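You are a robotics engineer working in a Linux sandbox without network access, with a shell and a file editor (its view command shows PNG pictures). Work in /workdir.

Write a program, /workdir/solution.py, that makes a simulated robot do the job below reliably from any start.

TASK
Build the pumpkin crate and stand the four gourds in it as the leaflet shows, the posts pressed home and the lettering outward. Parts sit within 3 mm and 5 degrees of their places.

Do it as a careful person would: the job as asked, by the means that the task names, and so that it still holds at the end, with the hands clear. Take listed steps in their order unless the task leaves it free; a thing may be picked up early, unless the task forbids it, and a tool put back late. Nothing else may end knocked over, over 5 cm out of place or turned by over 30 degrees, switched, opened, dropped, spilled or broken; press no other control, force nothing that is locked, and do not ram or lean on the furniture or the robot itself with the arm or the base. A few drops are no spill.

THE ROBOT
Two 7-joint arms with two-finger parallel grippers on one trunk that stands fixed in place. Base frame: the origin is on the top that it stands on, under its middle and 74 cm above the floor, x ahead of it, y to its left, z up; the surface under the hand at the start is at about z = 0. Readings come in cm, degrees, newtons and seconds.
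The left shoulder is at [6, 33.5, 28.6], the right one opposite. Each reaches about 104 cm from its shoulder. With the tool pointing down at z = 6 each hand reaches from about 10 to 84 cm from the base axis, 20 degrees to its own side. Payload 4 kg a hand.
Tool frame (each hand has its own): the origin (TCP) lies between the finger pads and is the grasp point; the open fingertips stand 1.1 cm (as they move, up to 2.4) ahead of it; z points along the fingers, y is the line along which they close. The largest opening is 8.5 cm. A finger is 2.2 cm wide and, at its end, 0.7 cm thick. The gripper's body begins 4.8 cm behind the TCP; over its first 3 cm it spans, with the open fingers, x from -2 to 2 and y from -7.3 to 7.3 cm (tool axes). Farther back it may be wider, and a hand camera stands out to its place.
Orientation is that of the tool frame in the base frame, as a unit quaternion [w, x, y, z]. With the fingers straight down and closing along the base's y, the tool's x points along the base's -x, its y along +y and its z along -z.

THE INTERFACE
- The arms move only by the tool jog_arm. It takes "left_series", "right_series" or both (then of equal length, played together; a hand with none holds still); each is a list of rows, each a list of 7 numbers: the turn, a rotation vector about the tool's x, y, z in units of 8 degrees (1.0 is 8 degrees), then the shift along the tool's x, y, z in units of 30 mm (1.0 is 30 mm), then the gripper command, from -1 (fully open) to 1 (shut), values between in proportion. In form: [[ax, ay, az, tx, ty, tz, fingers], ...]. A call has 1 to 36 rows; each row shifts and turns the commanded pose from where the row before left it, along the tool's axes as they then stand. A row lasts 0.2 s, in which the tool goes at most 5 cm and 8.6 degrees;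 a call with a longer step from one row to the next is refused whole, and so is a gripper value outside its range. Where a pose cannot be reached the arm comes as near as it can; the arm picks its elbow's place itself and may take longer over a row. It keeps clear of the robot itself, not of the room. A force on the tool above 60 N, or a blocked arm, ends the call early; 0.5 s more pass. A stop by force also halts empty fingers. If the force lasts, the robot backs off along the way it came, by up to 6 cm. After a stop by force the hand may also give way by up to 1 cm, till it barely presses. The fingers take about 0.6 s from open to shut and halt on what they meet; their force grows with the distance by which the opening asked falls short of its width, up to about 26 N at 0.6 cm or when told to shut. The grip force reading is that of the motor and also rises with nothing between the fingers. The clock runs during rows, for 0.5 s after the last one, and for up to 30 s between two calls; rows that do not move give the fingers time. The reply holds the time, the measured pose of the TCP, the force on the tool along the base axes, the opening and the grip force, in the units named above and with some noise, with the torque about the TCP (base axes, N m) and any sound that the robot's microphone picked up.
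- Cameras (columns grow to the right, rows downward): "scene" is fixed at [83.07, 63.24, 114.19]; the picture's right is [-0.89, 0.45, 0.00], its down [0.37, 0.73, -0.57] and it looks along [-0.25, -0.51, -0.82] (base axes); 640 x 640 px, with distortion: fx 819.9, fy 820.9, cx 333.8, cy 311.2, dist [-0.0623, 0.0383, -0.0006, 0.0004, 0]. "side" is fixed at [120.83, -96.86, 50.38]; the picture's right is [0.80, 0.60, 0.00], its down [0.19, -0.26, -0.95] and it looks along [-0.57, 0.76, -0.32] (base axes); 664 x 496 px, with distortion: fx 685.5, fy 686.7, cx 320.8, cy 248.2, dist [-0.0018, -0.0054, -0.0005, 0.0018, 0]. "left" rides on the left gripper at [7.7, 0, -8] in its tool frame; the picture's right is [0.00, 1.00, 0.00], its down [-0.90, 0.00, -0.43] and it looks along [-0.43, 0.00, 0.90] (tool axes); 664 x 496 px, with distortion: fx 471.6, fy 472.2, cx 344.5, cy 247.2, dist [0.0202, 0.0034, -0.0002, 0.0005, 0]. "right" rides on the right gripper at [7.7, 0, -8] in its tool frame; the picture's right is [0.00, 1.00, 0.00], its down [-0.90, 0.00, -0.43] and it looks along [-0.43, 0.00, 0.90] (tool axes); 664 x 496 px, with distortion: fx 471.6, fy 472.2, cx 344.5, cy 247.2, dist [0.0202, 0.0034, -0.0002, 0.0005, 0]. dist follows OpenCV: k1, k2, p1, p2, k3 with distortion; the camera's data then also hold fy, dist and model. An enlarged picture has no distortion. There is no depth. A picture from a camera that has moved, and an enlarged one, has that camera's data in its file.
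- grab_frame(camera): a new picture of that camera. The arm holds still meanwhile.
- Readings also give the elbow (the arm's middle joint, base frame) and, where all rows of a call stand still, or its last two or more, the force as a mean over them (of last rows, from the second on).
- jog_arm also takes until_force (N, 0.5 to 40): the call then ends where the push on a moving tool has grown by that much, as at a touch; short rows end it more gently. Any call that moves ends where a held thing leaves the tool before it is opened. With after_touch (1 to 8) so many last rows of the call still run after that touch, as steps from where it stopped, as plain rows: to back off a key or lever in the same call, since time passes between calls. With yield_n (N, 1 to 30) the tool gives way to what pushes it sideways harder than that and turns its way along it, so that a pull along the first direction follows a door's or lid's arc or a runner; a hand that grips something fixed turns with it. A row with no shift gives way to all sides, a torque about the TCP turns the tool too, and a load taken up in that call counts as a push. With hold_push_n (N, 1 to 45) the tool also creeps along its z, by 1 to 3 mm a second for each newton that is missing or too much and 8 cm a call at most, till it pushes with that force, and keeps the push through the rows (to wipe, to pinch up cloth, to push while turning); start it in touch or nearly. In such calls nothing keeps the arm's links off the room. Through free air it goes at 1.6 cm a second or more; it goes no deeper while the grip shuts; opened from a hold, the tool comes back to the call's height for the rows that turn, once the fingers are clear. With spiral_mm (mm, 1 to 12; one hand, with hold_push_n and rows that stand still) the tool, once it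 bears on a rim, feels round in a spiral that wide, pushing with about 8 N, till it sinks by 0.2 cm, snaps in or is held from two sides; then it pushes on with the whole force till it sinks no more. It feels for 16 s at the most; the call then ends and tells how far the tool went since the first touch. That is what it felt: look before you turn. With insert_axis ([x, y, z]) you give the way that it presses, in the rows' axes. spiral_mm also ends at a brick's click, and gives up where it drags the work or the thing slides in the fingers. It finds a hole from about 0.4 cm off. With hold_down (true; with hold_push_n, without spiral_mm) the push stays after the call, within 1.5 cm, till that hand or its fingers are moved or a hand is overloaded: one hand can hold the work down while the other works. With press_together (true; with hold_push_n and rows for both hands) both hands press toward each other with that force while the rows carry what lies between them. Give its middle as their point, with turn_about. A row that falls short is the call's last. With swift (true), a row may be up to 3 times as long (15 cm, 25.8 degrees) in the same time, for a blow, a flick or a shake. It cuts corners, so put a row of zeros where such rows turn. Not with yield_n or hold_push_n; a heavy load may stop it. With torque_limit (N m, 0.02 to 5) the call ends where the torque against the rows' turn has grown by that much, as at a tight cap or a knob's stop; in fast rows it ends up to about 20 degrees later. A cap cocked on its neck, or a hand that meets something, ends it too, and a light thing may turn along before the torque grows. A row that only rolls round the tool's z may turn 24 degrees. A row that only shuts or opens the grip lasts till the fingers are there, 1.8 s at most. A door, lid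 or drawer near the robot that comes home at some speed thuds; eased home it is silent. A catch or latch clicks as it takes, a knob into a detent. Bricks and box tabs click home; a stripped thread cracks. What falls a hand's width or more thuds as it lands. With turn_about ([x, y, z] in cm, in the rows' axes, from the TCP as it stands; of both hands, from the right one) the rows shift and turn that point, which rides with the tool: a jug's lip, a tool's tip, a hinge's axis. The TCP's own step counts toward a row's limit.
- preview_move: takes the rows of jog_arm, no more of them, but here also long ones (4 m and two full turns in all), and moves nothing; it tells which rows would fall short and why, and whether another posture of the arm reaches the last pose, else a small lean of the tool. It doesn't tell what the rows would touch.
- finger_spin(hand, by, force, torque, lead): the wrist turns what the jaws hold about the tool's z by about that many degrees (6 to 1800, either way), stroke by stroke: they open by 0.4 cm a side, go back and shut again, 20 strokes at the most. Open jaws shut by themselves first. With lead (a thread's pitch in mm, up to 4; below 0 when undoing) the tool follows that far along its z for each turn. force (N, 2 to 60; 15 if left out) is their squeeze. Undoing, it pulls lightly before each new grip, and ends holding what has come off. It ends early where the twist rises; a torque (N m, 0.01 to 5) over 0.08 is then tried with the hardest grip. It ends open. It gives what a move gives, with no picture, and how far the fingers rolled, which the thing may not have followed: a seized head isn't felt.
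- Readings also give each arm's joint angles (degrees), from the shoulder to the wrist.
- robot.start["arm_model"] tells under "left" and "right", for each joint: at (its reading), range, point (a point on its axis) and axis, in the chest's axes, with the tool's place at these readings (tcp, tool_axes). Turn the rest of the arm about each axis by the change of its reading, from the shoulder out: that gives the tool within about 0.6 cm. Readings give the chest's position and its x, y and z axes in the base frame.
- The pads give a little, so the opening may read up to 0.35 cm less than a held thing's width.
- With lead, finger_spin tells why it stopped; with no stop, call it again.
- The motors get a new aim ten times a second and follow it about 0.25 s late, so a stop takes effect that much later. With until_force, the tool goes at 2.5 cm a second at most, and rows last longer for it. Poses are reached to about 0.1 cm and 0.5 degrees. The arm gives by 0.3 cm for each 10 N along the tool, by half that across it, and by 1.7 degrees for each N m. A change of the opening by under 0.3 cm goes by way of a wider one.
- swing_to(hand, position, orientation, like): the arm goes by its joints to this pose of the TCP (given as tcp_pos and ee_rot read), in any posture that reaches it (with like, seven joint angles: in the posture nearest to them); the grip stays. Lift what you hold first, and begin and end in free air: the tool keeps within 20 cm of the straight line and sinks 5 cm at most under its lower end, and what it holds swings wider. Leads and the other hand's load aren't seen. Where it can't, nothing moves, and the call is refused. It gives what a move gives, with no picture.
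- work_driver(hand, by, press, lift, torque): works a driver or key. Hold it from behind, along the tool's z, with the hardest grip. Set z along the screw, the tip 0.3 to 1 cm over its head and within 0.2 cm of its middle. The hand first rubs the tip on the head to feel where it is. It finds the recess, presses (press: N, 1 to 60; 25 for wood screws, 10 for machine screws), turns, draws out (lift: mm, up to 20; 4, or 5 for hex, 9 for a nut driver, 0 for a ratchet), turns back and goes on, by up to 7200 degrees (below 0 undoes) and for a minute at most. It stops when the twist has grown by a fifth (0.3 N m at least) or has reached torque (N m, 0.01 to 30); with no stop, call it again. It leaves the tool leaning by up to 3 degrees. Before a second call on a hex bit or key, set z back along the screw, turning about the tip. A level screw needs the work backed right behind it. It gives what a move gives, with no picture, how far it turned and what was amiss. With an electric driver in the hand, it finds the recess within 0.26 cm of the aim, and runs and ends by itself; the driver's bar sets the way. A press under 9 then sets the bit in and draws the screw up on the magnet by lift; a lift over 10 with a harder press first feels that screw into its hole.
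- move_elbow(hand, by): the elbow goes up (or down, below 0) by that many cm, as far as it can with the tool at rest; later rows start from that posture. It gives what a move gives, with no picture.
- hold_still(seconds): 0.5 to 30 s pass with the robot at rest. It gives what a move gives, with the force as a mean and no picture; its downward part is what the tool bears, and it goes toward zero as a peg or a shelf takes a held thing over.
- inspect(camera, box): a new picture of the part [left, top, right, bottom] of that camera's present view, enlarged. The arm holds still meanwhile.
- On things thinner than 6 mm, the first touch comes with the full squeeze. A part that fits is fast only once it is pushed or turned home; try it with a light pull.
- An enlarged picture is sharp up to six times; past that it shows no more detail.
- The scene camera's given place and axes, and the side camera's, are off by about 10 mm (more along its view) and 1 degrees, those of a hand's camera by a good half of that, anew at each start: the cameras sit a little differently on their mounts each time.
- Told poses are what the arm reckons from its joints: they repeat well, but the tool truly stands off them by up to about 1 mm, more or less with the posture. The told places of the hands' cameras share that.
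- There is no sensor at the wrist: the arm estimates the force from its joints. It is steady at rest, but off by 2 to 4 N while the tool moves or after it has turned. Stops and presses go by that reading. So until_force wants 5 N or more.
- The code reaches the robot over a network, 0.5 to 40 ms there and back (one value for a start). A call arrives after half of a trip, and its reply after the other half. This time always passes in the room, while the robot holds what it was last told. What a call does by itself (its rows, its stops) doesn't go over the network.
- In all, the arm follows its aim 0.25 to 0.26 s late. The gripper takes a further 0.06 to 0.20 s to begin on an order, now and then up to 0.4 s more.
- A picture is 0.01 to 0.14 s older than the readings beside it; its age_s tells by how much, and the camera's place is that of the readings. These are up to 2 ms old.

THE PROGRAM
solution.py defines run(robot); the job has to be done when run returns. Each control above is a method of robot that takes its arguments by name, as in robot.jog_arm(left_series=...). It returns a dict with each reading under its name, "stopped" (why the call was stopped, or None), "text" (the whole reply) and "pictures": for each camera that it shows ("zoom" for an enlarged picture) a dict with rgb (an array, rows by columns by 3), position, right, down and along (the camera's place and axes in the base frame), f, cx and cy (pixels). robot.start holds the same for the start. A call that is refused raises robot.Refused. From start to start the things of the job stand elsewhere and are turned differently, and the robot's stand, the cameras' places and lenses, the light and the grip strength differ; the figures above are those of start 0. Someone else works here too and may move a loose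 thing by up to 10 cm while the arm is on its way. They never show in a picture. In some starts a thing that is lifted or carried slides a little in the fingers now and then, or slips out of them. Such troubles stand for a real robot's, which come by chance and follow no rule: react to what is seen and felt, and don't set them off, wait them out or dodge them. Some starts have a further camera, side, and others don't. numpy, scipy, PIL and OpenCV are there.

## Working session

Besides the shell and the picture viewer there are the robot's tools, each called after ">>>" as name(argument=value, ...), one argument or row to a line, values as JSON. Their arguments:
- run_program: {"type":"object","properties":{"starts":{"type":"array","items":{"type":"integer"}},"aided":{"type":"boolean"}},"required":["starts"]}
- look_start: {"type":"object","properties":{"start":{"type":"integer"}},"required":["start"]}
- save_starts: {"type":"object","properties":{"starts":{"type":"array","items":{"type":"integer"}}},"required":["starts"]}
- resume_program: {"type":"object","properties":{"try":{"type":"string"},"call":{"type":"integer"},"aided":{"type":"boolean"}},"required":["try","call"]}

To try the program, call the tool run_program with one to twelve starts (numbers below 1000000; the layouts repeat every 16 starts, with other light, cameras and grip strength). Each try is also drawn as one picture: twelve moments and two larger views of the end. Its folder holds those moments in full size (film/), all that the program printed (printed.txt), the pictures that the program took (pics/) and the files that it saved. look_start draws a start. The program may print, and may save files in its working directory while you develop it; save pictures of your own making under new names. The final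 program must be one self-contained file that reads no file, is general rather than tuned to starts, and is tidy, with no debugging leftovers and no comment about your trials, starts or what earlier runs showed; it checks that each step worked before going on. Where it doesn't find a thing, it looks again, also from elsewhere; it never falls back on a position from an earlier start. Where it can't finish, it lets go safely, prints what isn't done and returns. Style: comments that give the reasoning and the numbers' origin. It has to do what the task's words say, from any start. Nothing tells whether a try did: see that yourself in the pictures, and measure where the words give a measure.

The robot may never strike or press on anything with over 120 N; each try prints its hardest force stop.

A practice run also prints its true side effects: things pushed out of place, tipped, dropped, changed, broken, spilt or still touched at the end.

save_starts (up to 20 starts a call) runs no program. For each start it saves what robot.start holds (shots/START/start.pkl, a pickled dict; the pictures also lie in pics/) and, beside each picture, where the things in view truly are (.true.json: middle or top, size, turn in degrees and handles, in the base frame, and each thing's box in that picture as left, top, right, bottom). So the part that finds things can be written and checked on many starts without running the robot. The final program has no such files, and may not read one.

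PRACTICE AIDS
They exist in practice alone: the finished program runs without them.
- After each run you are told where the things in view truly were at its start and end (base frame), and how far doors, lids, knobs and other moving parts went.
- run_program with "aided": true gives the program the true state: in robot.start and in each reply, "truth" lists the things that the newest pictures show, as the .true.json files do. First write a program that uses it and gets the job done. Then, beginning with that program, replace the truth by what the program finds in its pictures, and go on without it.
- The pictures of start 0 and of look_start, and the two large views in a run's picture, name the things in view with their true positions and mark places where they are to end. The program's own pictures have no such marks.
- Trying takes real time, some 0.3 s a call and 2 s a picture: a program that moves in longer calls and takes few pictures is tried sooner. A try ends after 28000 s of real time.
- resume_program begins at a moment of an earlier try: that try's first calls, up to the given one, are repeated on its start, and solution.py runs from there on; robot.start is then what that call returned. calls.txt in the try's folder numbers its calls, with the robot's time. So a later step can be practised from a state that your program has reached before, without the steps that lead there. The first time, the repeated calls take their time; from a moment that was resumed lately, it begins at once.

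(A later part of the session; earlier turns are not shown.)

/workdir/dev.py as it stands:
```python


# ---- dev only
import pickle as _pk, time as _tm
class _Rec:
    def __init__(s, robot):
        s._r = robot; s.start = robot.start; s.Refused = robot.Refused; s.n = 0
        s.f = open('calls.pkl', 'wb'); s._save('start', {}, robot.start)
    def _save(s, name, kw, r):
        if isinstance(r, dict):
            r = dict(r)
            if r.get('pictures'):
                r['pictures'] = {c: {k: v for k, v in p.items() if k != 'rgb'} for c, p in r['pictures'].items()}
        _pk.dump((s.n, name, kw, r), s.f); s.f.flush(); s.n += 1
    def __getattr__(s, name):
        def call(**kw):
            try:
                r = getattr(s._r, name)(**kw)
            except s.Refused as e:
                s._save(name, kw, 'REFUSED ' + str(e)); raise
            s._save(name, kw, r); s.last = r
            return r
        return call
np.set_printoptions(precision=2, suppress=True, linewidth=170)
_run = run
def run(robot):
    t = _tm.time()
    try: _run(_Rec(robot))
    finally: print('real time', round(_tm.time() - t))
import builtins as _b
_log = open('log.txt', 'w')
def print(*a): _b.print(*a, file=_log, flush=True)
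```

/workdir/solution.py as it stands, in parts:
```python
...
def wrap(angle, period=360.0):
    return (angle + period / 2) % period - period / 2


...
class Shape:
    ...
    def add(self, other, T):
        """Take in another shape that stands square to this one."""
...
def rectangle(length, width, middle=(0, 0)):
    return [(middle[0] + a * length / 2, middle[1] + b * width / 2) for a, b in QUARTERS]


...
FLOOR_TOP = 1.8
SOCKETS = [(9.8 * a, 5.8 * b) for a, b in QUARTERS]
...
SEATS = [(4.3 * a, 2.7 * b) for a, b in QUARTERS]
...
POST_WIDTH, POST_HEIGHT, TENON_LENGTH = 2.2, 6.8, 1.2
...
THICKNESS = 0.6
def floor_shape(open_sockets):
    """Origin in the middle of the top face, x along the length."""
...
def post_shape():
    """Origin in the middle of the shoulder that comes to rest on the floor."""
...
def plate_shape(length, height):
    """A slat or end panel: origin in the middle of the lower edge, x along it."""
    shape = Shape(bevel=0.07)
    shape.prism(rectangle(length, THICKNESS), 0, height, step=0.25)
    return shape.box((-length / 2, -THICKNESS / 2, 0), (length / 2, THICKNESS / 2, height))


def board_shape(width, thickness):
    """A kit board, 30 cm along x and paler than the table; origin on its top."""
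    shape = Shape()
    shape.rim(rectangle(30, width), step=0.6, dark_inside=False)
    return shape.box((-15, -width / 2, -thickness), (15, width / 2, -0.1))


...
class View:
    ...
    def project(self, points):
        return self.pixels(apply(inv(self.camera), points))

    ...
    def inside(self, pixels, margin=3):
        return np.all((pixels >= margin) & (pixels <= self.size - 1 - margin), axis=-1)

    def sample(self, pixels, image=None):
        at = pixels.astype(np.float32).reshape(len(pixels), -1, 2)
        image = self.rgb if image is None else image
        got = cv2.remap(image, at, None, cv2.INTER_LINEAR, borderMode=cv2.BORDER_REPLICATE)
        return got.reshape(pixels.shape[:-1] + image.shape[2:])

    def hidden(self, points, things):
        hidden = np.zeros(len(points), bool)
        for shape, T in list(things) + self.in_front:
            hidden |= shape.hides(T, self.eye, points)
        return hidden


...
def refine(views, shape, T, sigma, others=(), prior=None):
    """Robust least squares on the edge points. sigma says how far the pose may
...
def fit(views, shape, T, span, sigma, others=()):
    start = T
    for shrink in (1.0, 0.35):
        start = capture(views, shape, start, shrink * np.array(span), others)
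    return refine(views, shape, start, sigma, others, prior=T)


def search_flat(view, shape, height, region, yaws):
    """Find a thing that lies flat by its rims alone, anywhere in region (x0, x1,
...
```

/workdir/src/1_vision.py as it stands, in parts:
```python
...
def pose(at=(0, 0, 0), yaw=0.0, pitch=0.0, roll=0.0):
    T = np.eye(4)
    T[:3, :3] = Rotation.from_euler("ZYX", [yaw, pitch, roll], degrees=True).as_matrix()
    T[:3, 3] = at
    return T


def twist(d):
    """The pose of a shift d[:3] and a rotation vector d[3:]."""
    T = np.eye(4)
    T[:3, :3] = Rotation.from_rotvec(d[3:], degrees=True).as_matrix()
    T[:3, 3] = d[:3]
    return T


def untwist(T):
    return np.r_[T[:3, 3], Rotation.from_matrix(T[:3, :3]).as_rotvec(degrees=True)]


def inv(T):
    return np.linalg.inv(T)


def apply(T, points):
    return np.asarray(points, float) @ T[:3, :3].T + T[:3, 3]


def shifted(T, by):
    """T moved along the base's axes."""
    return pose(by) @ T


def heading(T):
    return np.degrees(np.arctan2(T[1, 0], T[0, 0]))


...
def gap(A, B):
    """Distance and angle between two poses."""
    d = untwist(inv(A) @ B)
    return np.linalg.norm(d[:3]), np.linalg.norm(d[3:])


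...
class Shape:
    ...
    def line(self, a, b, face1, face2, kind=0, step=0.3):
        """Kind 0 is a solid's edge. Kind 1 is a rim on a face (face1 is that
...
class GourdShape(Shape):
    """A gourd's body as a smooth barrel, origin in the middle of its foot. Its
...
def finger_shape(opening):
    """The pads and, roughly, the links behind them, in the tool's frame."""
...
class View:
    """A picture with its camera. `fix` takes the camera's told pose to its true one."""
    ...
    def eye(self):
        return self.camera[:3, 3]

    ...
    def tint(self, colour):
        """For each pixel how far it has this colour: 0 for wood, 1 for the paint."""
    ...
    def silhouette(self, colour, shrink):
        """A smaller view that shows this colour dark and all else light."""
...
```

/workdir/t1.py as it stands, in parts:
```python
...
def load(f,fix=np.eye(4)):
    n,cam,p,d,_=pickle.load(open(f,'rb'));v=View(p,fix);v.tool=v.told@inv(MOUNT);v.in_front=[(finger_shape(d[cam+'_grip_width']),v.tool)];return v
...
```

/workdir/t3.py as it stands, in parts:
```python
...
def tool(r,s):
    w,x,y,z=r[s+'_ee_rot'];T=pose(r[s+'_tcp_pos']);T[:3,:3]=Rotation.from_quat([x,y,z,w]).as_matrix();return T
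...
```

View /workdir/v/t.png

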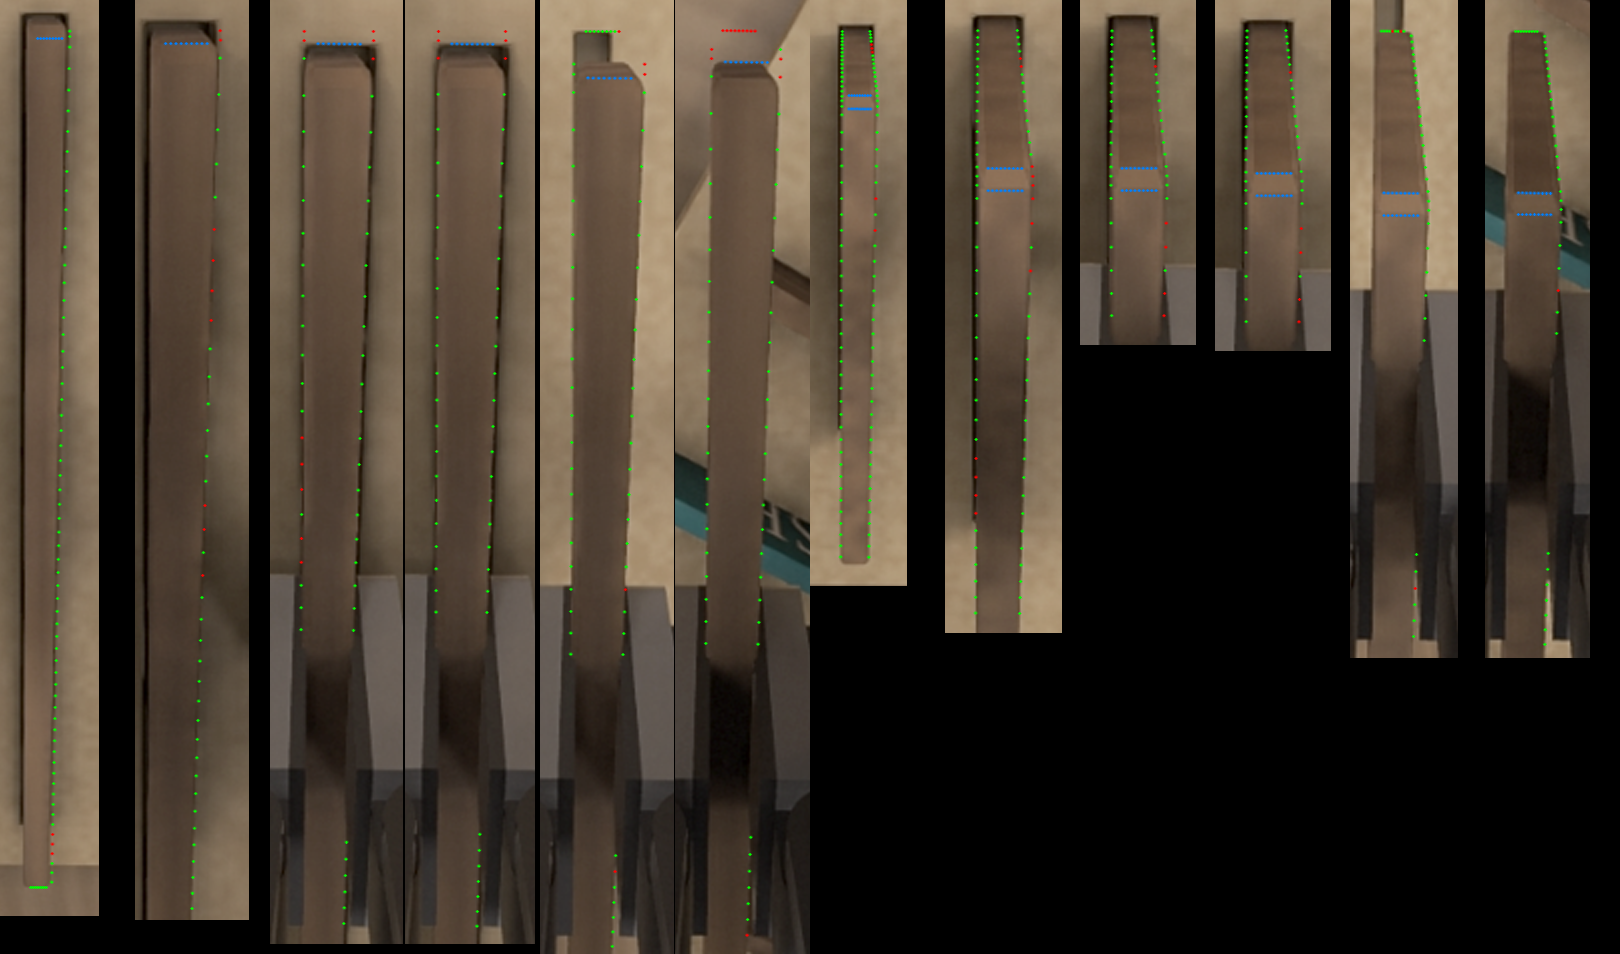

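```bash
cd /workdir && cat > src/2_arm.py <<'E'


# ---------------------------------------------------------------- arms

# The hand camera in the tool's frame, as given; calibration finds the rest.
MOUNT = pose((7.69, 0, -8.055), pitch=-25.5) @ pose(yaw=90)
# Shoulder to wrist with the elbow 2 cm short of straight, and wrist to TCP (arm model).
REACH, HAND_LENGTH = 71.5, 31.0


class Trouble(Exception):
    """A step didn't work; the message says what was seen or felt."""


def hand_pose(at, yaw=0.0, lean=0.0):
    """Fingers down, the camera toward heading yaw; lean tips the fingers that way."""
    return pose(at, yaw) @ pose(pitch=-lean) @ pose(roll=180)


def at_height(T, z):
    return shifted(T, (0, 0, z - T[2, 3]))


class Arm:
    def __init__(self, robot, side):
        self.robot, self.side = robot, side
        self.sign = 1 if side == "left" else -1
        self.shoulder = apply(pose(robot.start["chest position"]), (6, 33.5 * self.sign, 0))
        self.fingers = -1.0
        self.fix = np.eye(4)
        self.read(robot.start)
        self.aim = self.T

    def read(self, reply):
        w, x, y, z = reply[self.side + "_ee_rot"]
        self.T = pose(reply[self.side + "_tcp_pos"])
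        self.T[:3, :3] = Rotation.from_quat([x, y, z, w]).as_matrix()
        self.force = np.array(reply[self.side + "_contact_force"], float)
        self.moment = np.array(reply[self.side + "_moment"], float)
        self.opening = reply[self.side + "_grip_width"]
        self.joints = reply[self.side + "_joint angles"]
        self.stopped, self.text = reply.get("stopped"), reply.get("text", "")

    def rows_to(self, start, goal, step, turn=8.0):
        """Rows along a straight line. The heading goes the way that keeps the
        camera off the robot's side, which is also the wrist's free way."""
        yaw0, yaw1 = heading(start), heading(goal)
        tilt0, tilt1 = pose(yaw=-yaw0) @ start, pose(yaw=-yaw1) @ goal
        tilt = untwist(inv(tilt0) @ tilt1)[3:]
        way = goal[:3, 3] - start[:3, 3]
        angle = abs(yaw1 - yaw0) + np.linalg.norm(tilt)
        count = int(max(1, np.ceil(np.linalg.norm(way) / step - 1e-3), np.ceil(angle / turn)))
        rows, last = [], start
        for t in np.arange(1, count + 1) / count:
            T = pose(yaw=yaw0 + t * (yaw1 - yaw0)) @ tilt0 @ twist(np.r_[0, 0, 0, t * tilt])
            T[:3, 3] = start[:3, 3] + t * way
            d = untwist(inv(last) @ T)
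            rows.append([*(d[3:] / 8).tolist(), *(d[:3] / 3).tolist(), self.fingers])
            last = T
        return rows

    def still(self, count):
        return [[0.0] * 6 + [self.fingers]] * count

    def play(self, rows, goal, **options):
        """Rows add up from the commanded pose, which `aim` keeps track of."""
        for first in range(0, len(rows), 36):
            self.read(self.robot.jog_arm(**{self.side + "_series": rows[first:first + 36]}, **options))
            if self.stopped:
                break
        self.aim = self.T if self.stopped or goal is None else goal
        return not self.stopped

    def move(self, *goals, step=4.0, settle=3, **options):
        rows, last = [], self.aim
        for goal in goals:
            rows += self.rows_to(last, goal, step)
            last = goal
        return self.play(rows + self.still(settle), last, **options)

    def go(self, *goals, step=4.0):
        """A move through free air that has to arrive."""
        for _ in range(2):
            if not self.move(*goals, step=step):
                raise Trouble(f"the {self.side} arm was stopped: {self.stopped}")
            distance, angle = gap(self.T, goals[-1])
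            if distance < 0.3 and angle < 1.0:
                return
            self.aim, goals = self.T, goals[-1:]
        if distance > 0.6 or angle > 2.0:
            raise Trouble(f"the {self.side} arm fell {distance:.1f} cm and {angle:.0f} degrees short")

    def ceiling(self, T):
        """The greatest height at which the arm still reaches this pose."""
        wrist = apply(T, (0, 0, -HAND_LENGTH)) - self.shoulder
        return T[2, 3] - wrist[2] + np.sqrt(max(REACH ** 2 - wrist[:2] @ wrist[:2], 0))

    def travel(self, goal, height):
        """Up to that height, across, and down to the goal."""
        over = at_height(goal, max(goal[2, 3], min(height, self.ceiling(goal))))
        up = [at_height(self.aim, height)] if self.aim[2, 3] < height - 0.5 else []
        self.go(*up, over, goal)

    def align(self, goal, points, tolerance):
        """Bring these points of the tool's frame to within tolerance, sideways, of
        where they are at the goal. The joints stick against steps under 0.7 mm
        or 0.4 degrees, so each correction goes by way of a detour."""
        for attempt in range(10):
            miss = np.linalg.norm((apply(goal, points) - apply(self.T, points))[:, :2], axis=1).max()
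            if miss < tolerance * (1 + 0.1 * attempt):
                break
            # Part of the miss is chance, which it would be wrong to correct in full.
            error = untwist(inv(self.T) @ goal) * (1.0 if attempt == 0 else 0.6)
            aim = self.aim @ twist(error)
            self.move(shifted(aim @ pose(yaw=2.5), (0, 0, 0.5)), aim)
        print('    align', attempt, round(miss, 3), untwist(inv(goal) @ self.T))
        # From here on, steps count from where the tool is.
        self.aim = pose(goal[:3, 3] - self.aim[:3, 3]) @ pose(self.aim[:3, 3]) @ pose(-goal[:3, 3]) @ goal
        return miss

    def grip(self, opening):
        self.fingers = float(np.clip(1 - opening / 4.25, -1, 1))
        self.play(self.still(1), self.aim)

    def swing(self, goal, like):
        x, y, z, w = Rotation.from_matrix(goal[:3, :3]).as_quat().tolist()
        self.read(self.robot.swing_to(hand=self.side, position=goal[:3, 3].tolist(),
                                      orientation=[w, x, y, z], like=list(like)))
        self.aim = self.T

    def look(self):
        """The picture's axes are finer than the orientation reading, and the TCP
        reading is what moves are measured by, so the view takes one of each."""
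        view = View(self.robot.grab_frame(camera=self.side)["pictures"][self.side])
        view.tool = view.told @ inv(MOUNT)
        view.tool[:3, 3] = self.T[:3, 3]
        view.told = view.tool @ MOUNT
        view.camera = view.told @ self.fix
        view.in_front = [(finger_shape(self.opening), view.tool)]
        return view
E
python - <<'E'
import json,glob,numpy as np
for s in range(16):
    th={}
    for f in glob.glob(f'/workdir/shots/{s}/pics/*.true.json'):
        for t in json.load(open(f))['things']: th[(t['name'],tuple(t['centre']))]=t
    fl=[t for t in th.values() if t['name']=='crate floor'][0]
    c=np.array(fl['centre'][:2]);y=np.radians(fl['yaw']);u=np.array([np.cos(y),np.sin(y)]);v=np.array([-u[1],u[0]])
    zmax=lambda p,sg: -2.4+np.sqrt(max(71.5**2-np.sum((p-[6,33.5*sg])**2),0))
    print(s,c,fl['yaw'],'R panel',round(zmax(c+9.8*u,-1),1),'R slat',round(min(zmax(c+k*5.8*v+2*u,-1) for k in(1,-1)),1),'L post',round(min(zmax(c-9.8*u+k*5.8*v,1) for k in(1,-1)),1),
      'posts',round(min(zmax(np.array(t['centre'][:2]),1) for t in th.values() if 'corner post' in t['name']),1),'slats',round(min(zmax(np.array(t['centre'][:2]),-1) for t in th.values() if 'plain' in t['name']),1), sorted({t['name'] for t in th.values()}-{'crate floor','plain slat','lettered slat','crate end panel','resin gourd','grooved corner post'}))
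E
```

```text
0 [47.4 -0.5] 83.0 R panel 36.0 R slat 38.7 L post 29.6 posts 35.2 slats 38.9 ['slotted slat board']
1 [46.2 -0.5] 102.0 R panel 40.5 R slat 39.3 L post 29.5 posts 38.6 slats 39.4 ['slotted slat board']
2 [43.  -5.2] 81.0 R panel 44.3 R slat 46.6 L post 29.0 posts 43.7 slats 46.5 ['slotted slat board']
3 [47.9  0.3] 88.0 R panel 35.4 R slat 37.1 L post 29.3 posts 39.2 slats 39.8 ['slotted slat board']
4 [39.2  4.6] 90.0 R panel 39.0 R slat 42.1 L post 43.4 posts 43.0 slats 43.9 ['crate post board']
5 [44.8 -0.6] 91.0 R panel 40.0 R slat 41.2 L post 32.1 posts 36.6 slats 39.8 ['crate leaflet']
6 [42.7 -1.3] 99.0 R panel 43.7 R slat 43.5 L post 33.4 posts 45.4 slats 46.4 ['crate post board']
7 [47.3 -1.7] 57.0 R panel 34.1 R slat 41.9 L post 33.3 posts 37.8 slats 39.3 ['crate post board']
8 [ 47.9 -10.1] 96.0 R panel 46.0 R slat 44.3 L post -2.4 posts 33.4 slats 39.0 ['slotted slat board']
9 [47.9 -2.9] 94.0 R panel 39.8 R slat 39.6 L post 23.6 posts 36.2 slats 40.8 ['slotted slat board']
10 [42.7 -5.5] 96.0 R panel 46.7 R slat 46.5 L post 27.7 posts 42.1 slats 45.3 ['slotted slat board']
11 [45.2 10.1] 106.0 R panel 28.7 R slat 28.2 L post 41.0 posts 39.2 slats 36.7 ['crate post board']
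12 [46.5 -3.9] 66.0 R panel 38.2 R slat 43.4 L post 29.1 posts 38.6 slats 41.1 ['slotted slat board']
13 [48.2  2.7] 90.0 R panel 32.5 R slat 34.3 L post 31.7 posts 39.9 slats 40.0 ['slotted slat board']
14 [44.4  0.6] 78.0 R panel 37.2 R slat 41.4 L post 35.5 posts 35.2 slats 40.0 ['crate post board']
15 [46.7 -3.2] 98.0 R panel 41.9 R slat 41.0 L post 24.9 posts 35.2 slats 40.1 ['crate post board']
```

```bash
cd /workdir
cat > build.sh <<'E'
#!/bin/sh
cd /workdir
if [ "$1" = final ]; then cat src/[0-9]_*.py > solution.py; else cat src/[0-9]_*.py dev.py > solution.py; fi
python -m py_compile solution.py && wc -l solution.py
E
chmod +x build.sh
cat > src/3_job.py <<'E'


# ---------------------------------------------------------------- the job


class Kind:
    """What the parts of one kind share. Heights count from the part's origin."""

    def __init__(self, name, shape, top, below, width, opening, grasp, period):
        self.name, self.shape, self.top, self.below = name, shape, top, below
        self.width, self.opening, self.grasp, self.period = width, opening, grasp, period


POST = Kind("post", post_shape(), POST_HEIGHT, TENON_LENGTH, POST_WIDTH, 4.2, (0, 0, 6.4), 90)
PANEL = Kind("end panel", plate_shape(10.4, 6), 6, 0, THICKNESS, 2.4, (0, 0, 5.2), 180)
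SLAT = Kind("slat", plate_shape(18.4, 3), 3, 0, THICKNESS, 2.4, (2, 0, 3.7), 180)
GOURD = Kind("gourd", GourdShape(), 8.3, 0, 4.7, 6.6, (0, 0, 4.9), 0)


class Part:
    def __init__(self, kind, colour, board, home):
        self.kind, self.colour, self.board, self.home = kind, colour, board, home
        self.T = board.T @ home
        self.place = None  # its pose on the crate's floor, once it is in
        self.held = None   # its pose in the tool's frame, while it is carried


class Board:
    def __init__(self, arm, width, thickness):
        self.arm, self.shape, self.thickness = arm, board_shape(width, thickness), thickness
        self.T = None


def turned(T, period, toward):
    """The same pose of a part with this symmetry, its heading nearest to `toward`."""
    turn = wrap(toward - heading(T))
    return T @ pose(yaw=period * round(turn / period) if period else turn)


class Job:
    def __init__(self, robot):
        self.robot = robot
        self.left, self.right = Arm(robot, "left"), Arm(robot, "right")
        self.floor = None
        self.parts = []
        self.boards = [Board(self.left, 19, 1.8), Board(self.right, 21.5, 1.5)]

    # ------------------------------------------------------------ seeing

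    def others(self, *but):
        things = [(p.kind.shape, p.T) for p in self.parts if p not in but and p.held is None]
        return things + [(b.shape, b.T) for b in self.boards if b.T is not None and b not in but]

    def look(self, arm):
        view = arm.look()
        view.in_front += [(p.kind.shape, view.tool @ p.held) for p in self.parts if p.held is not None]
        return view

    def placed(self, kind=None):
        return [p for p in self.parts if p.place is not None and kind in (None, p.kind)]

    def crate_shape(self):
        posts = self.placed(POST)
        shape = floor_shape([s for s in SOCKETS if all(np.linalg.norm(p.place[:2, 3] - s) > 1 for p in posts)])
        for post in posts:
            shape.add(POST.shape, post.place)
        return shape

    def set_floor(self, T):
        self.floor = T
        for part in self.placed():
            part.T = T @ part.place

    def fit_crate(self, views, span=0.5):
        found = fit(views, self.crate_shape(), self.floor, [span, span, 0, 0, 0, 3 * span], [1, 1, 0, 0, 0, 3],
                    self.others(*self.placed(POST)))
        print('   crate', untwist(inv(self.floor) @ found.T)[[0, 1, 5]], round(found.share, 2), found.count, found.error[[0, 1, 5]])
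        if found.good(0.6, 40):
            self.set_floor(found.T)
        return found.good(0.6, 40)

    def find_crate(self, arm):
        for at in ((48, 14 * arm.sign, 35), (42, 0, 35), (52, 0, 30)):
            arm.travel(hand_pose(at, 0, 25), 22)
            view = self.look(arm)
            shape = self.crate_shape()
            T = search_flat(view, shape, FLOOR_TOP, (28, 64, -24, 24), np.arange(0, 180, 2))
            if self.floor is not None:
                T = turned(T, 180, heading(self.floor))
            for part in self.placed():
                part.T = T @ part.place
            found = fit([view], shape, T, [0.4, 0.4, 0, 0, 0, 2], [1, 1, 1, 1, 1, 3], self.others(*self.placed(POST)))
            print('   find crate', untwist(found.T), round(found.share, 2), found.count)
            if found.good(0.6, 60):
                return self.set_floor(pose((*found.T[:2, 3], FLOOR_TOP), heading(T) + wrap(heading(found.T) - heading(T))))
        raise Trouble("the crate's floor was not found")

    def calibrate(self, arm):
        """Five views of the bare floor, from different heights and headings."""
        shape = floor_shape(SOCKETS)
        for _ in range(3):
            self.find_crate(arm)
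            x, y = self.floor[:2, 3]
            views, poses = [], []
            for yaw, z, out, aside in ((-80, 20, 4, 0), (0, 14, 1, 0), (0, 22, 4, -6), (0, 22, 4, 6), (80, 20, 4, 0))[::-arm.sign]:
                arm.go(hand_pose(apply(pose((x, y, z), yaw), (out, aside, 0)), yaw))
                view = arm.look()
                T = search_flat(view, shape, FLOOR_TOP, (x - 3, x + 3, y - 3, y + 3), heading(self.floor) + np.arange(-4, 5, 2))
                found = fit([view], shape, T, [0.4, 0.4, 1.5, 0, 0, 0], [1, 1, 1, 1, 1, 3])
                views.append(view)
                poses.append(fit([view], shape, found.T, [0.3, 0.3, 0, 0, 0, 2], [1, 1, 1, 1, 1, 3]))
            good = [k for k in range(5) if poses[k].good(0.6)]
            print('   cal', [round(p.share, 2) for p in poses])
            if len(good) < 4:
                continue
            fix, T, worst = calibrate([views[k] for k in good], shape, [poses[k].T for k in good])
            for view in views:
                view.camera = view.told @ fix
            fix, T, worst = calibrate(views, shape, [refine([v], shape, T, [1, 1, 1, 1, 1, 3]).T for v in views])
            print('   cal', untwist(fix), untwist(T), round(worst, 2))
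            if worst < 1.0:
                arm.fix = fix
                return self.set_floor(T)
        raise Trouble(f"the {arm.side} hand's camera could not be calibrated")

    def find_board(self, board):
        arm = board.arm
        for at in ((50, 29, 35), (44, 22, 38), (52, 36, 35)):
            arm.travel(hand_pose((at[0], at[1] * arm.sign, at[2]), 0, 25), 22)
            view = self.look(arm)
            region = (32, 66, *sorted((10 * arm.sign, 50 * arm.sign)))
            T = search_flat(view, board.shape, board.thickness, region, np.arange(-60, 60, 2))
            found = fit([view], board.shape, T, [0.4, 0.4, 0, 0, 0, 2], [1, 1, 0, 0, 0, 3], self.others(board))
            print('   board', untwist(found.T), round(found.share, 2), found.count)
            if found.good(0.5, 50):
                board.T = found.T
                return view
        raise Trouble(f"the board on the {arm.side} was not found")

    def fit_part(self, part, views, T, span, sigma):
        if part.kind is GOURD:
            views = [view.silhouette(part.colour, 2) for view in views]
            span, sigma = [*span[:3], 0, 0, 0], [*sigma[:3], 0, 0, 0]
        found = fit(views, part.kind.shape, T, span, sigma, self.others(part))
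        print('   fit', part.kind.name, untwist(inv(T) @ found.T), round(found.share, 2), found.count)
        return found

    def survey(self):
        board = self.boards[0]
        self.calibrate(self.left)
        view = self.find_board(board)
        self.parts += [Part(POST, None, board, pose((a, b, 0))) for a in (5.5, 12) for b in (-4.5, 4.5)]
        for a in (-2.5, -11):
            for b in (-4.5, 4.5):
                at = view.project(apply(board.T, [(a + x, b + y, 6) for x, y in rectangle(2, 2)]))
                colour = max(("orange", "green"), key=lambda c: view.sample(at, view.tint(c)).mean())
                self.parts.append(Part(GOURD, colour, board, pose((a, b, 0))))
        self.park(self.left)
        board = self.boards[1]
        self.calibrate(self.right)
        self.find_board(board)
        for a, kind, colour in ((-7.5, PANEL, None), (-12.5, PANEL, None), (12.5, SLAT, None), (7.5, SLAT, None),
                                (2.5, SLAT, "teal"), (-2.5, SLAT, "teal")):
            self.parts.append(Part(kind, colour, board, pose((a, 0, -1), 90)))
        self.park(self.right)
        print([p.colour for p in self.parts])

    # ------------------------------------------------------------ handling

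    def park(self, arm):
        arm.travel(hand_pose((42, 44 * arm.sign, 33), 0, 10), 25)

    def lettering(self, part, views):
        """+1 if the pale letters are on the slat's +y face, else -1."""
        pale = {}
        for view in views:
            side = np.sign(apply(inv(part.T), view.eye)[1])
            points = apply(part.T, [(x, side * THICKNESS / 2, z) for x in np.arange(-7, 7, 0.1) for z in (1.4, 1.7, 2.0)])
            at = view.project(points)
            seen = view.inside(at) & ~view.hidden(points, self.others(part))
            red = np.log(view.sample(at[seen])[:, 0] + 10)
            pale[side] = np.percentile(red, 90) - np.percentile(red, 20)
        print('   lettering', pale)
        return max(pale, key=pale.get)

    def examine(self, arm, part):
        """Find the part exactly. A plate is seen from both sides, since from
        straight above its ends merge with those of its slot."""
        kind = part.kind
        if kind in (PANEL, SLAT):
            spots = [hand_pose(apply(part.T, (3, aside, kind.top + 15)), heading(part.T), 10) for aside in (-6, 6)]
        else:
            spots = [hand_pose(apply(part.T, (0, 0, kind.top + 5)), heading(part.T))]
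        views = []
        for spot in spots:
            arm.travel(spot, 15)
            views.append(self.look(arm))
        found = self.fit_part(part, views, part.T, [0.6, 0.6, 0, 0, 0, 3], [1, 1, 0, 0, 0, 3])
        if not found.good():
            raise Trouble(f"a {kind.name} is not where it was")
        part.T = found.T
        return views

    def pick(self, arm, part, lean=0.0):
        kind = part.kind
        grasp = hand_pose(kind.grasp, 0, lean)
        arm.travel(shifted(part.T @ grasp, (0, 0, kind.top - kind.grasp[2] + 4)), 0)
        arm.go(part.T @ grasp, step=1.5)
        view = self.look(arm)
        found = self.fit_part(part, [view], part.T, [0, 0.2, 0, 0, 0, 0], [0.02 if kind.width < 1 else 1, 1, 0, 0, 0, 1])
        if not found.good(0.5, 15):
            raise Trouble(f"a {kind.name} is not between the fingers")
        part.T = found.T
        arm.grip(0)
        print('   grip', arm.opening, arm.force)
        if abs(arm.opening - kind.width) > 0.45:
            raise Trouble(f"the fingers closed to {arm.opening} cm on a {kind.name}")
        # The pads centre the part between them and square it to themselves.
        held = untwist(inv(hand_pose((0, 0, 0), 0, lean)) @ inv(arm.T) @ arm.T)
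        d = untwist(inv(arm.T @ inv(grasp)) @ part.T)
        print('   off', d)
        part.held = inv(grasp) @ twist([d[0], 0, d[2], 0, d[4], 0])
        self.check_held(arm, part, arm.look())
        arm.move(shifted(arm.aim, (0, 0, 2)), step=0.5, settle=0)
        print('   lifted', arm.opening, arm.force, arm.stopped)

    def check_held(self, arm, part, view):
        view = copy.copy(view)
        view.in_front = view.in_front[:1]
        print('   held', arm.opening)
        if arm.opening < part.kind.width - 0.45:
            raise Trouble(f"a {part.kind.name} slipped out of the fingers")
        return self.fit_part(part, [view], view.tool @ part.held, [0.4, 0, 0.4, 0, 3, 0], [1, 0.1, 1, 0, 5, 1])

    def carry_height(self, part):
        """The gourds' stems, at 10.1 cm, are the tallest things on the way."""
        return 11.5 + part.kind.below + part.kind.grasp[2]

    def bring(self, arm, part, place, hover):
        """Carry the part to `hover` cm over its place, looking on the way."""
        over = lambda z: self.floor @ pose((0, 0, z)) @ place @ inv(part.held)
        arm.go(at_height(arm.aim, self.carry_height(part)))
        self.check_held(arm, part, self.look(arm))
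        middle = hand_pose(apply(self.floor, 0.5 * place[:3, 3]), heading(over(0)))
        arm.travel(at_height(middle, min(25, arm.ceiling(middle))), self.carry_height(part))
        view = self.look(arm)
        self.check_held(arm, part, view)
        if not self.fit_crate([view]):
            self.find_crate(arm)
        arm.travel(over(hover), self.carry_height(part))
        close = self.look(arm)
        self.check_held(arm, part, close)
        self.fit_crate([view, close], 0.2)
        return over, [view, close]

    def let_go(self, arm, part, place, opening):
        arm.grip(opening)
        part.held, part.place, part.T = None, place, self.floor @ place
        arm.go(shifted(arm.aim, (0, 0, 9)), step=2)
        self.fit_part(part, [self.look(arm)], part.T, [0.3, 0.3, 0.5, 0, 0, 0], [1, 1, 1, 3, 3, 3])

    def feel(self, arm, part, place, depths, limit):
        zero = arm.force.copy()
        for depth in depths:
            arm.move(shifted(arm.aim, (0, 0, -depth)), step=0.15, settle=2, until_force=limit)
            print('    feel', untwist(inv(self.floor @ place) @ arm.T @ part.held), arm.force - zero, arm.moment, arm.stopped)
            if arm.stopped:
                break

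    def set_post(self, part, socket):
        arm = self.left
        place = pose((*socket, 0), -90)
        lean = next(l for l in (0, 10, 20, 30) if l == 30 or arm.ceiling(self.floor @ place @ hand_pose(POST.grasp, 0, l)) > 20)
        print('POST', socket, lean)
        part.T = turned(part.T, 90, 0)
        arm.grip(POST.opening)
        self.examine(arm, part)
        self.pick(arm, part, lean)
        over, _ = self.bring(arm, part, place, TENON_LENGTH + 0.5)
        arm.align(over(TENON_LENGTH + 0.5), [apply(part.held, (0, 0, -TENON_LENGTH))], 0.05)
        self.feel(arm, part, place, [0.3] * 7, 10)
        self.feel(arm, part, place, [0.2] * 6, 10)
        arm.play(arm.still(10), None, hold_push_n=30)
        print('    pressed', untwist(inv(self.floor @ place) @ arm.T @ part.held), arm.force, arm.text[:600])
        self.check_held(arm, part, self.look(arm))
        self.let_go(arm, part, place, POST.opening)

    def set_wall(self, part, place):
        arm, kind = self.right, part.kind
        print('WALL', kind.name, part.colour, place[:3, 3])
        arm.grip(kind.opening)
        part.T = turned(part.T, 180, 90)
        views = self.examine(arm, part)
        if part.colour and self.lettering(part, views) != np.sign(place[1, 3]):
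            part.T = turned(part.T, 180, -90)
        self.pick(arm, part)
        hover = POST_HEIGHT - place[2, 3] + 0.4
        over, views = self.bring(arm, part, place, hover)
        for post in self.placed(POST):
            if abs(apply(inv(place), post.place[:3, 3])[1]) < 1:
                self.fit_part(post, views, post.T, [0.2, 0.2, 0, 0, 0, 2], [1, 1, 0, 0, 0, 3])
        half = kind.shape.boxes[0][1][0]
        arm.align(over(hover), apply(part.held, [(half, 0, 0), (-half, 0, 0)]), 0.04)
        self.feel(arm, part, place, [0.3] * 4, 6)
        self.check_held(arm, part, self.look(arm))
        if not arm.stopped:
            self.feel(arm, part, place, [hover - 1.2 + 0.4], 8)
        if (inv(self.floor @ place) @ arm.T @ part.held)[2, 3] > 0.3:
            self.check_held(arm, part, self.look(arm))
            raise Trouble("blocked")
        self.let_go(arm, part, place, kind.opening)

    def set_gourd(self, part, seat):
        arm = self.left
        print('GOURD', part.colour, seat)
        place = pose((*seat, -0.4), -90)
        part.T = turned(part.T, 0, heading(part.board.T))
        arm.grip(GOURD.opening)
        self.examine(arm, part)
        self.pick(arm, part)
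        over, _ = self.bring(arm, part, place, 7.6)
        arm.go(over(1.0), step=1.5)
        self.check_held(arm, part, self.look(arm))
        arm.align(over(1.0), [apply(part.held, (0, 0, 0))], 0.06)
        self.feel(arm, part, place, [1.6], 6)
        self.let_go(arm, part, place, arm.opening + 0.9)

    def next(self, kind, colour=None):
        return next(p for p in self.parts if p.kind is kind and p.colour == colour and p.place is None)

    def build(self):
        for arm in (self.left, self.right):
            arm.swing(hand_pose((42, 34 * arm.sign, 33), 0, 10), (0, 15, 0, 90, 0, 70, -10))
        self.survey()
        for socket in sorted(SOCKETS):
            self.set_post(self.next(POST), socket)
        self.park(self.left)
        for u in (9.8, -9.8):
            self.set_wall(self.next(PANEL), pose((u, 0, 0), -90))
        for colour, z in ((None, 0), ("teal", 3)):
            for v in (5.8, -5.8):
                self.set_wall(self.next(SLAT, colour), pose((0, v, z)))
        self.park(self.right)
        for seat in sorted(SEATS):
            self.set_gourd(self.next(GOURD, "green" if seat[0] * seat[1] > 0 else "orange"), seat)
        self.park(self.left)


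def run(robot):
    try:
        Job(robot).build()
    except Trouble as trouble:
        print("Not done:", trouble)
E
python - <<'E'
s=open('/workdir/src/2_arm.py').read()
s=s.replace('''        # From here on, steps count from where the tool is.
        self.aim = pose(goal[:3, 3] - self.aim[:3, 3]) @ pose(self.aim[:3, 3]) @ pose(-goal[:3, 3]) @ goal
''','''        self.aim = goal  # from here on, steps count from where the tool is
''')
open('/workdir/src/2_arm.py','w').write(s)
s=open('/workdir/dev.py').read()
s=s.replace('''    finally: print('real time', round(_tm.time() - t))''','''    except Exception:
        import traceback; print(traceback.format_exc()); _b.print(traceback.format_exc()[-600:])
    finally: print('real time', round(_tm.time() - t))''')
s=s.replace("def print(*a): _b.print(*a, file=_log, flush=True)","""def print(*a):
    _b.print(f'[{_Rec.count}]', *a, file=_log, flush=True)
    if str(a[0]).startswith(('Not done', 'Done')): _b.print(*a)""")
s=s.replace("class _Rec:\n","class _Rec:\n    count = 0\n").replace("s.n += 1","_Rec.count = s.n; s.n += 1")
open('/workdir/dev.py','w').write(s)
E
./build.sh
```

```text
1070 solution.py
```

>>> run_program(
  starts=[0,8,11],
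  aided=true,
)

```text
start 0: the program ran to its end; ended at 372 s after 255 calls; force stops 0; side effects: cr slat is still touched; picture: runs/007_start0/film.png
truly, at the start (base frame, cm): crate floor middle [47.4, -0.5, 0.9], turned 83.0 degrees; plain slat middle [64.3, -31.2, 2.0], turned 80.0 degrees; lettered slat middle [54.5, -29.5, 2.0], turned 80.0 degrees; crate end panel middle [44.6, -27.8, 3.5], turned 80.0 degrees; plain slat middle [59.4, -30.4, 2.0], turned 80.0 degrees; lettered slat middle [49.6, -28.7, 2.0], turned 80.0 degrees; crate end panel middle [39.7, -27.0, 3.5], turned 80.0 degrees; resin gourd middle [50.7, 20.4, 6.0], turned 87.0 degrees; resin gourd middle [51.2, 29.4, 6.0], turned 157.0 degrees; resin gourd middle [42.2, 20.9, 6.0], turned -133.0 degrees; resin gourd middle [42.7, 29.9, 6.0], turned -63.0 degrees; grooved corner post middle [65.2, 19.6, 4.6], turned 87.0 degrees; grooved corner post middle [65.7, 28.6, 4.6], turned 87.0 degrees; grooved corner post middle [58.7, 19.9, 4.6], turned 87.0 degrees; grooved corner post middle [59.2, 28.9, 4.6], turned 87.0 degrees; slotted slat board middle [52.0, -29.1, 0.8], turned 80.0 degrees
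truly, at the end (base frame, cm): crate floor middle [47.6, -0.6, 0.9], turned 83.0 degrees; plain slat middle [41.9, 0.1, 8.8], turned 83.0 degrees; lettered slat middle [54.5, -29.5, 2.0], turned 80.0 degrees; crate end panel middle [48.8, 9.1, 4.8], turned -7.0 degrees; plain slat middle [59.4, -30.4, 2.0], turned 80.0 degrees; lettered slat middle [49.6, -28.7, 2.0], turned 80.0 degrees; crate end panel middle [46.4, -10.3, 4.8], turned -7.0 degrees; resin gourd middle [50.7, 20.4, 6.0], turned 87.0 degrees; resin gourd middle [51.2, 29.4, 6.0], turned 157.0 degrees; resin gourd middle [42.2, 20.9, 6.0], turned -133.0 degrees; resin gourd middle [42.7, 29.9, 6.0], turned -63.0 degrees; grooved corner post middle [54.5, 8.4, 4.6], turned 83.0 degrees; grooved corner post middle [43.0, 9.8, 4.6], turned 83.0 degrees; grooved corner post middle [52.2, -11.0, 4.6], turned 83.0 degrees; grooved corner post middle [40.7, -9.7, 4.6], turned 83.0 degrees; crate leaflet middle [19.0, -3.7, 13.3], turned 94.0 degrees
Not done: blocked

start 8: the program ran to its end; ended at 379 s after 256 calls; force stops 0; side effects: cr slat is still touched; picture: runs/007_start8/film.png
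truly, at the start (base frame, cm): crate floor middle [47.9, -10.1, 0.9], turned 96.0 degrees; plain slat middle [64.3, -34.6, 2.0], turned 96.0 degrees; lettered slat middle [54.3, -35.7, 2.0], turned 96.0 degrees; crate end panel middle [44.4, -36.7, 3.5], turned 96.0 degrees; plain slat middle [59.3, -35.1, 2.0], turned 96.0 degrees; lettered slat middle [49.3, -36.2, 2.0], turned 96.0 degrees; crate end panel middle [39.4, -37.2, 3.5], turned 96.0 degrees; resin gourd middle [50.3, 15.3, 6.0], turned 85.0 degrees; resin gourd middle [51.1, 24.3, 6.0], turned 155.0 degrees; resin gourd middle [41.9, 16.1, 6.0], turned -135.0 degrees; resin gourd middle [42.6, 25.0, 6.0], turned -65.0 degrees; grooved corner post middle [64.8, 14.2, 4.6], turned 85.0 degrees; grooved corner post middle [65.5, 23.1, 4.6], turned 85.0 degrees; grooved corner post middle [58.3, 14.7, 4.6], turned 85.0 degrees; grooved corner post middle [59.1, 23.7, 4.6], turned 85.0 degrees; slotted slat board middle [51.8, -35.9, 0.8], turned 96.0 degrees
truly, at the end (base frame, cm): crate floor middle [48.1, -10.7, 0.9], turned 97.0 degrees; plain slat middle [42.3, -11.4, 8.7], turned 97.0 degrees; lettered slat middle [54.2, -35.7, 2.0], turned 96.0 degrees; crate end panel middle [46.9, -0.9, 4.8], turned 7.0 degrees; plain slat middle [59.2, -35.1, 2.0], turned 96.0 degrees; lettered slat middle [49.3, -36.2, 2.0], turned 96.0 degrees; crate end panel middle [49.3, -20.4, 4.8], turned 7.0 degrees; resin gourd middle [50.3, 15.3, 6.0], turned 85.0 degrees; resin gourd middle [51.1, 24.3, 6.0], turned 155.0 degrees; resin gourd middle [41.9, 16.0, 6.0], turned -135.0 degrees; resin gourd middle [42.6, 25.0, 6.0], turned -65.0 degrees; grooved corner post middle [52.6, -0.2, 4.6], turned 97.0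 degrees; grooved corner post middle [41.1, -1.7, 4.6], turned 97.0 degrees; grooved corner post middle [55.0, -19.7, 4.6], turned 97.0 degrees; grooved corner post middle [43.5, -21.1, 4.6], turned 97.0 degrees; crate leaflet middle [19.6, -3.3, 13.3], turned 98.0 degrees
Not done: blocked

start 11: the program ran to its end; ended at 298 s after 201 calls; force stops 0; side effects: cr end is still touched; picture: runs/007_start11/film.png
truly, at the start (base frame, cm): crate floor middle [45.2, 10.1, 0.9], turned 106.0 degrees; plain slat middle [64.2, -19.5, 2.0], turned 89.0 degrees; lettered slat middle [54.2, -19.3, 2.0], turned 89.0 degrees; crate end panel middle [44.2, -19.1, 3.5], turned 89.0 degrees; plain slat middle [59.2, -19.4, 2.0], turned 89.0 degrees; lettered slat middle [49.2, -19.2, 2.0], turned 89.0 degrees; crate end panel middle [39.2, -18.9, 3.5], turned 89.0 degrees; resin gourd middle [49.7, 30.4, 6.0], turned 92.0 degrees; resin gourd middle [49.3, 39.4, 6.0], turned 162.0 degrees; resin gourd middle [41.2, 30.1, 6.0], turned -128.0 degrees; resin gourd middle [40.8, 39.1, 6.0], turned -58.0 degrees; grooved corner post middle [64.1, 31.0, 4.6], turned 92.0 degrees; grooved corner post middle [63.8, 40.0, 4.6], turned 92.0 degrees; grooved corner post middle [57.6, 30.8, 4.6], turned 92.0 degrees; grooved corner post middle [57.3, 39.7, 4.6], turned 92.0 degrees; crate post board middle [52.0, 35.0, 0.9], turned 92.0 degrees
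truly, at the end (base frame, cm): crate floor middle [45.4, 9.8, 0.9], turned 106.0 degrees; plain slat middle [64.2, -19.5, 2.0], turned 89.0 degrees; lettered slat middle [54.2, -19.3, 2.0], turned 89.0 degrees; crate end panel middle [42.6, 19.2, 4.8], turned 17.0 degrees; plain slat middle [59.2, -19.4, 2.0], turned 89.0 degrees; lettered slat middle [49.2, -19.2, 2.0], turned 89.0 degrees; crate end panel middle [39.2, -18.9, 3.5], turned 89.0 degrees; resin gourd middle [49.7, 30.4, 6.0], turned 92.0 degrees; resin gourd middle [49.3, 39.4, 6.0], turned 162.0 degrees; resin gourd middle [41.2, 30.1, 6.0], turned -128.0 degrees; resin gourd middle [40.8, 39.1, 6.0], turned -58.0 degrees; grooved corner post middle [48.2, 20.8, 4.6], turned 106.0 degrees; grooved corner post middle [37.1, 17.5, 4.6], turned 106.0 degrees; grooved corner post middle [53.7, 2.0, 4.6], turned 106.0 degrees; grooved corner post middle [42.6, -1.3, 4.6], turned 106.0 degrees; crate post board middle [52.0, 35.0, 0.9], turned 92.0 degrees
Not done: blocked
```

```bash
cd /workdir; cut -c1-230 runs/007_start0/log.txt | sed -n '1,75p'
```

```text
[4]    find crate [47.7   0.45  1.91  0.95 -0.1  83.23] 0.97 225
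[14]    cal [np.float64(1.0), np.float64(1.0), np.float64(1.0), np.float64(0.93), np.float64(0.99)]
[14]    cal [0.44 0.55 0.22 0.55 0.62 0.45] [47.46 -0.48  1.8   0.    0.   82.8 ] 0.18
[16]    board [53.53 24.9   1.8   0.    0.   -3.34] 0.91 149
[19]    find crate [47.38 -0.72  1.54 -0.02  0.12 82.24] 0.99 263
[29]    cal [np.float64(0.99), np.float64(1.0), np.float64(1.0), np.float64(1.0), np.float64(1.0)]
[29]    cal [-0.3  -0.09 -0.25 -0.02  0.02 -0.59] [47.36 -0.47  1.8   0.    0.   82.84] 0.17
[31]    board [ 52.   -29.04   1.5    0.     0.    -9.91] 0.95 164
[32] [None, None, None, None, 'orange', 'green', 'green', 'orange', None, None, None, None, 'teal', 'teal']
[32] POST (-9.8, -5.8) 0
[35]    fit post [-0.04 -0.1   0.    0.    0.    0.2 ] 0.98 171
[38]    fit post [ 0.   -0.01  0.    0.    0.    0.03] 0.96 163
[39]    grip 2.2 [-2.7 -2.8  0.9]
[39]    off [-0.22  0.02 -0.13 -0.24  0.45  0.21]
[40]    held 2.2
[40]    fit post [-0.04 -0.01 -0.06 -0.   -0.13  0.7 ] 0.78 81
[41]    lifted 2.2 [-3.  -2.5  2.1] None
[43]    held 2.2
[43]    fit post [-0.05 -0.   -0.05  0.    0.06  0.34] 0.82 98
[45]    held 2.2
[45]    fit post [-0.05 -0.   -0.07  0.   -0.01  0.62] 0.84 100
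[45]    crate [ 0.02 -0.11 -0.06] 1.0 257 [0.01 0.01 0.04]
[47]    held 2.2
[47]    fit post [-0.05 -0.02 -0.07 -0.   -0.07  0.39] 0.82 97
[47]    crate [-0.01 -0.    0.02] 0.98 316 [0.01 0.01 0.04]
[48]     align 1 0.051 [ 0.02 -0.    0.01 -0.07  0.24  0.14]
[49]     feel [ 0.05  0.01  1.39 -0.07 -0.24 -0.14] [3.9 1.4 0. ] [0.01 0.07 0.01] None
[50]     feel [ 0.05 -0.03  1.11 -0.07 -0.24 -0.14] [ 3.3  2.  -1.2] [ 0.01 -0.01  0.11] None
[51]     feel [ 0.02 -0.04  0.8  -0.08 -0.13 -0.14] [ 2.1  1.6 -1.9] [-0.01 -0.16 -0.05] None
[52]     feel [ 0.02 -0.04  0.5  -0.07 -0.24 -0.14] [ 2.1  1.8 -0.8] [-0.13 -0.03 -0.04] None
[53]     feel [ 0.04 -0.02  0.12 -0.07 -0.24 -0.14] [ 5.1  0.8 -1.2] [0.07 0.27 0.07] None
[54]     feel [ 0.04 -0.04  0.08 -0.07 -0.24 -0.14] [3.7 1.4 1.5] [ 0.1   0.16 -0.02] None
[55]     feel [ 0.01 -0.04 -0.   -0.08 -0.13 -0.14] [0.7 3.8 6.4] [-0.02  0.03  0.07] None
[56]     feel [ 0.01 -0.05 -0.   -0.19 -0.13 -0.14] [-0.5 -0.5  2.4] [ 0.07  0.14 -0.04] None
[57]     feel [ 0.03 -0.05 -0.   -0.07 -0.24 -0.14] [-0.8  0.1  4.7] [ 0.11  0.21 -0.04] None
[58]     feel [ 0.05 -0.06 -0.01 -0.07 -0.24 -0.14] [-2.4  0.3  7.6] [0.27 0.1  0.  ] None
[59]     feel [ 0.09 -0.06 -0.01 -0.06 -0.36 -0.14] [-3.8  2.3 10.1] [0.12 0.02 0.03] None
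[60]     feel [ 0.2  -0.1  -0.27 -0.17 -0.48 -0.14] [0.5 0.1 9.6] [0.14 0.16 0.01] None
[61]     feel [ 0.24 -0.09 -0.57 -0.06 -0.47  0.09] [0.2 0.4 7.7] [0.16 0.06 0.04] None
[62]     pressed [ 0.51 -0.12 -3.46 -0.16 -0.59 -0.03] [-3.8  4.7 27.6] time_s: 106.0
left_tcp_pos: [52.6, -11.1, 4.87]
left_ee_rot: [0.002, 0.998, -0.063, 0.009]
left_contact_force: [-3.8, 4.7, 27.6]
left_mean force: [-2.11, 2.83, 18.54]
left_moment: [0.51, 0.27, -0.04]
left_grip_width: 2.2
left_gripper_force: 26.1
left_joint angles: [31.4, 62.3, -30.3, 58.6, 30.1, 65.0, -52.7]
left_elbow: [38.0, 14.19, 48.42]
right_tcp_pos: [42.0, -43.97, 33.05]
right_ee_rot: [-0.001, 0.996, -0.004, 0.087]
right_contact_force: [-3.7, 1.6, 7.6]
right_mean force: [-3.56, 1.76, 7.6]
right_moment: [-0.53, -0.44, -0.15]
right_grip_width: 8.51
right_gripper_force: 0.0
right_joint angl
[63]    held 2.2
[63]    fit post [-0.08  0.01  0.2   0.    0.05 -0.19] 0.38 44
[67]    fit post [ 0.05 -0.09 -0.12 -0.03 -0.22 -0.57] 0.89 156
[67] POST (-9.8, 5.8) 0
[70]    fit post [-0.03 -0.08  0.    0.    0.    0.3 ] 0.98 172
[73]    fit post [ 0.   -0.02  0.    0.    0.    0.07] 0.95 160
[74]    grip 2.2 [-1.8 -0.1  0. ]
[74]    off [-0.11 -0.03  0.12 -0.    0.11  0.47]
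[75]    held 2.2
[75]    fit post [-0.05 -0.01 -0.08 -0.   -0.25  0.1 ] 0.94 93
[76]    lifted 2.2 [ 0.9  0.3 -0.6] None
[78]    held 2.2
[78]    fit post [-0.06 -0.01 -0.08  0.   -0.08 -0.12] 0.96 113
[80]    held 2.2
[80]    fit post [-0.05 -0.   -0.08 -0.   -0.13  0.19] 0.92 108
[80]    crate [-0.1  -0.05  0.16] 0.95 243 [0.01 0.01 0.04]
[82]    held 2.2
[82]    fit post [-0.05 -0.01 -0.08 -0.   -0.11  0.16] 0.9 106
```

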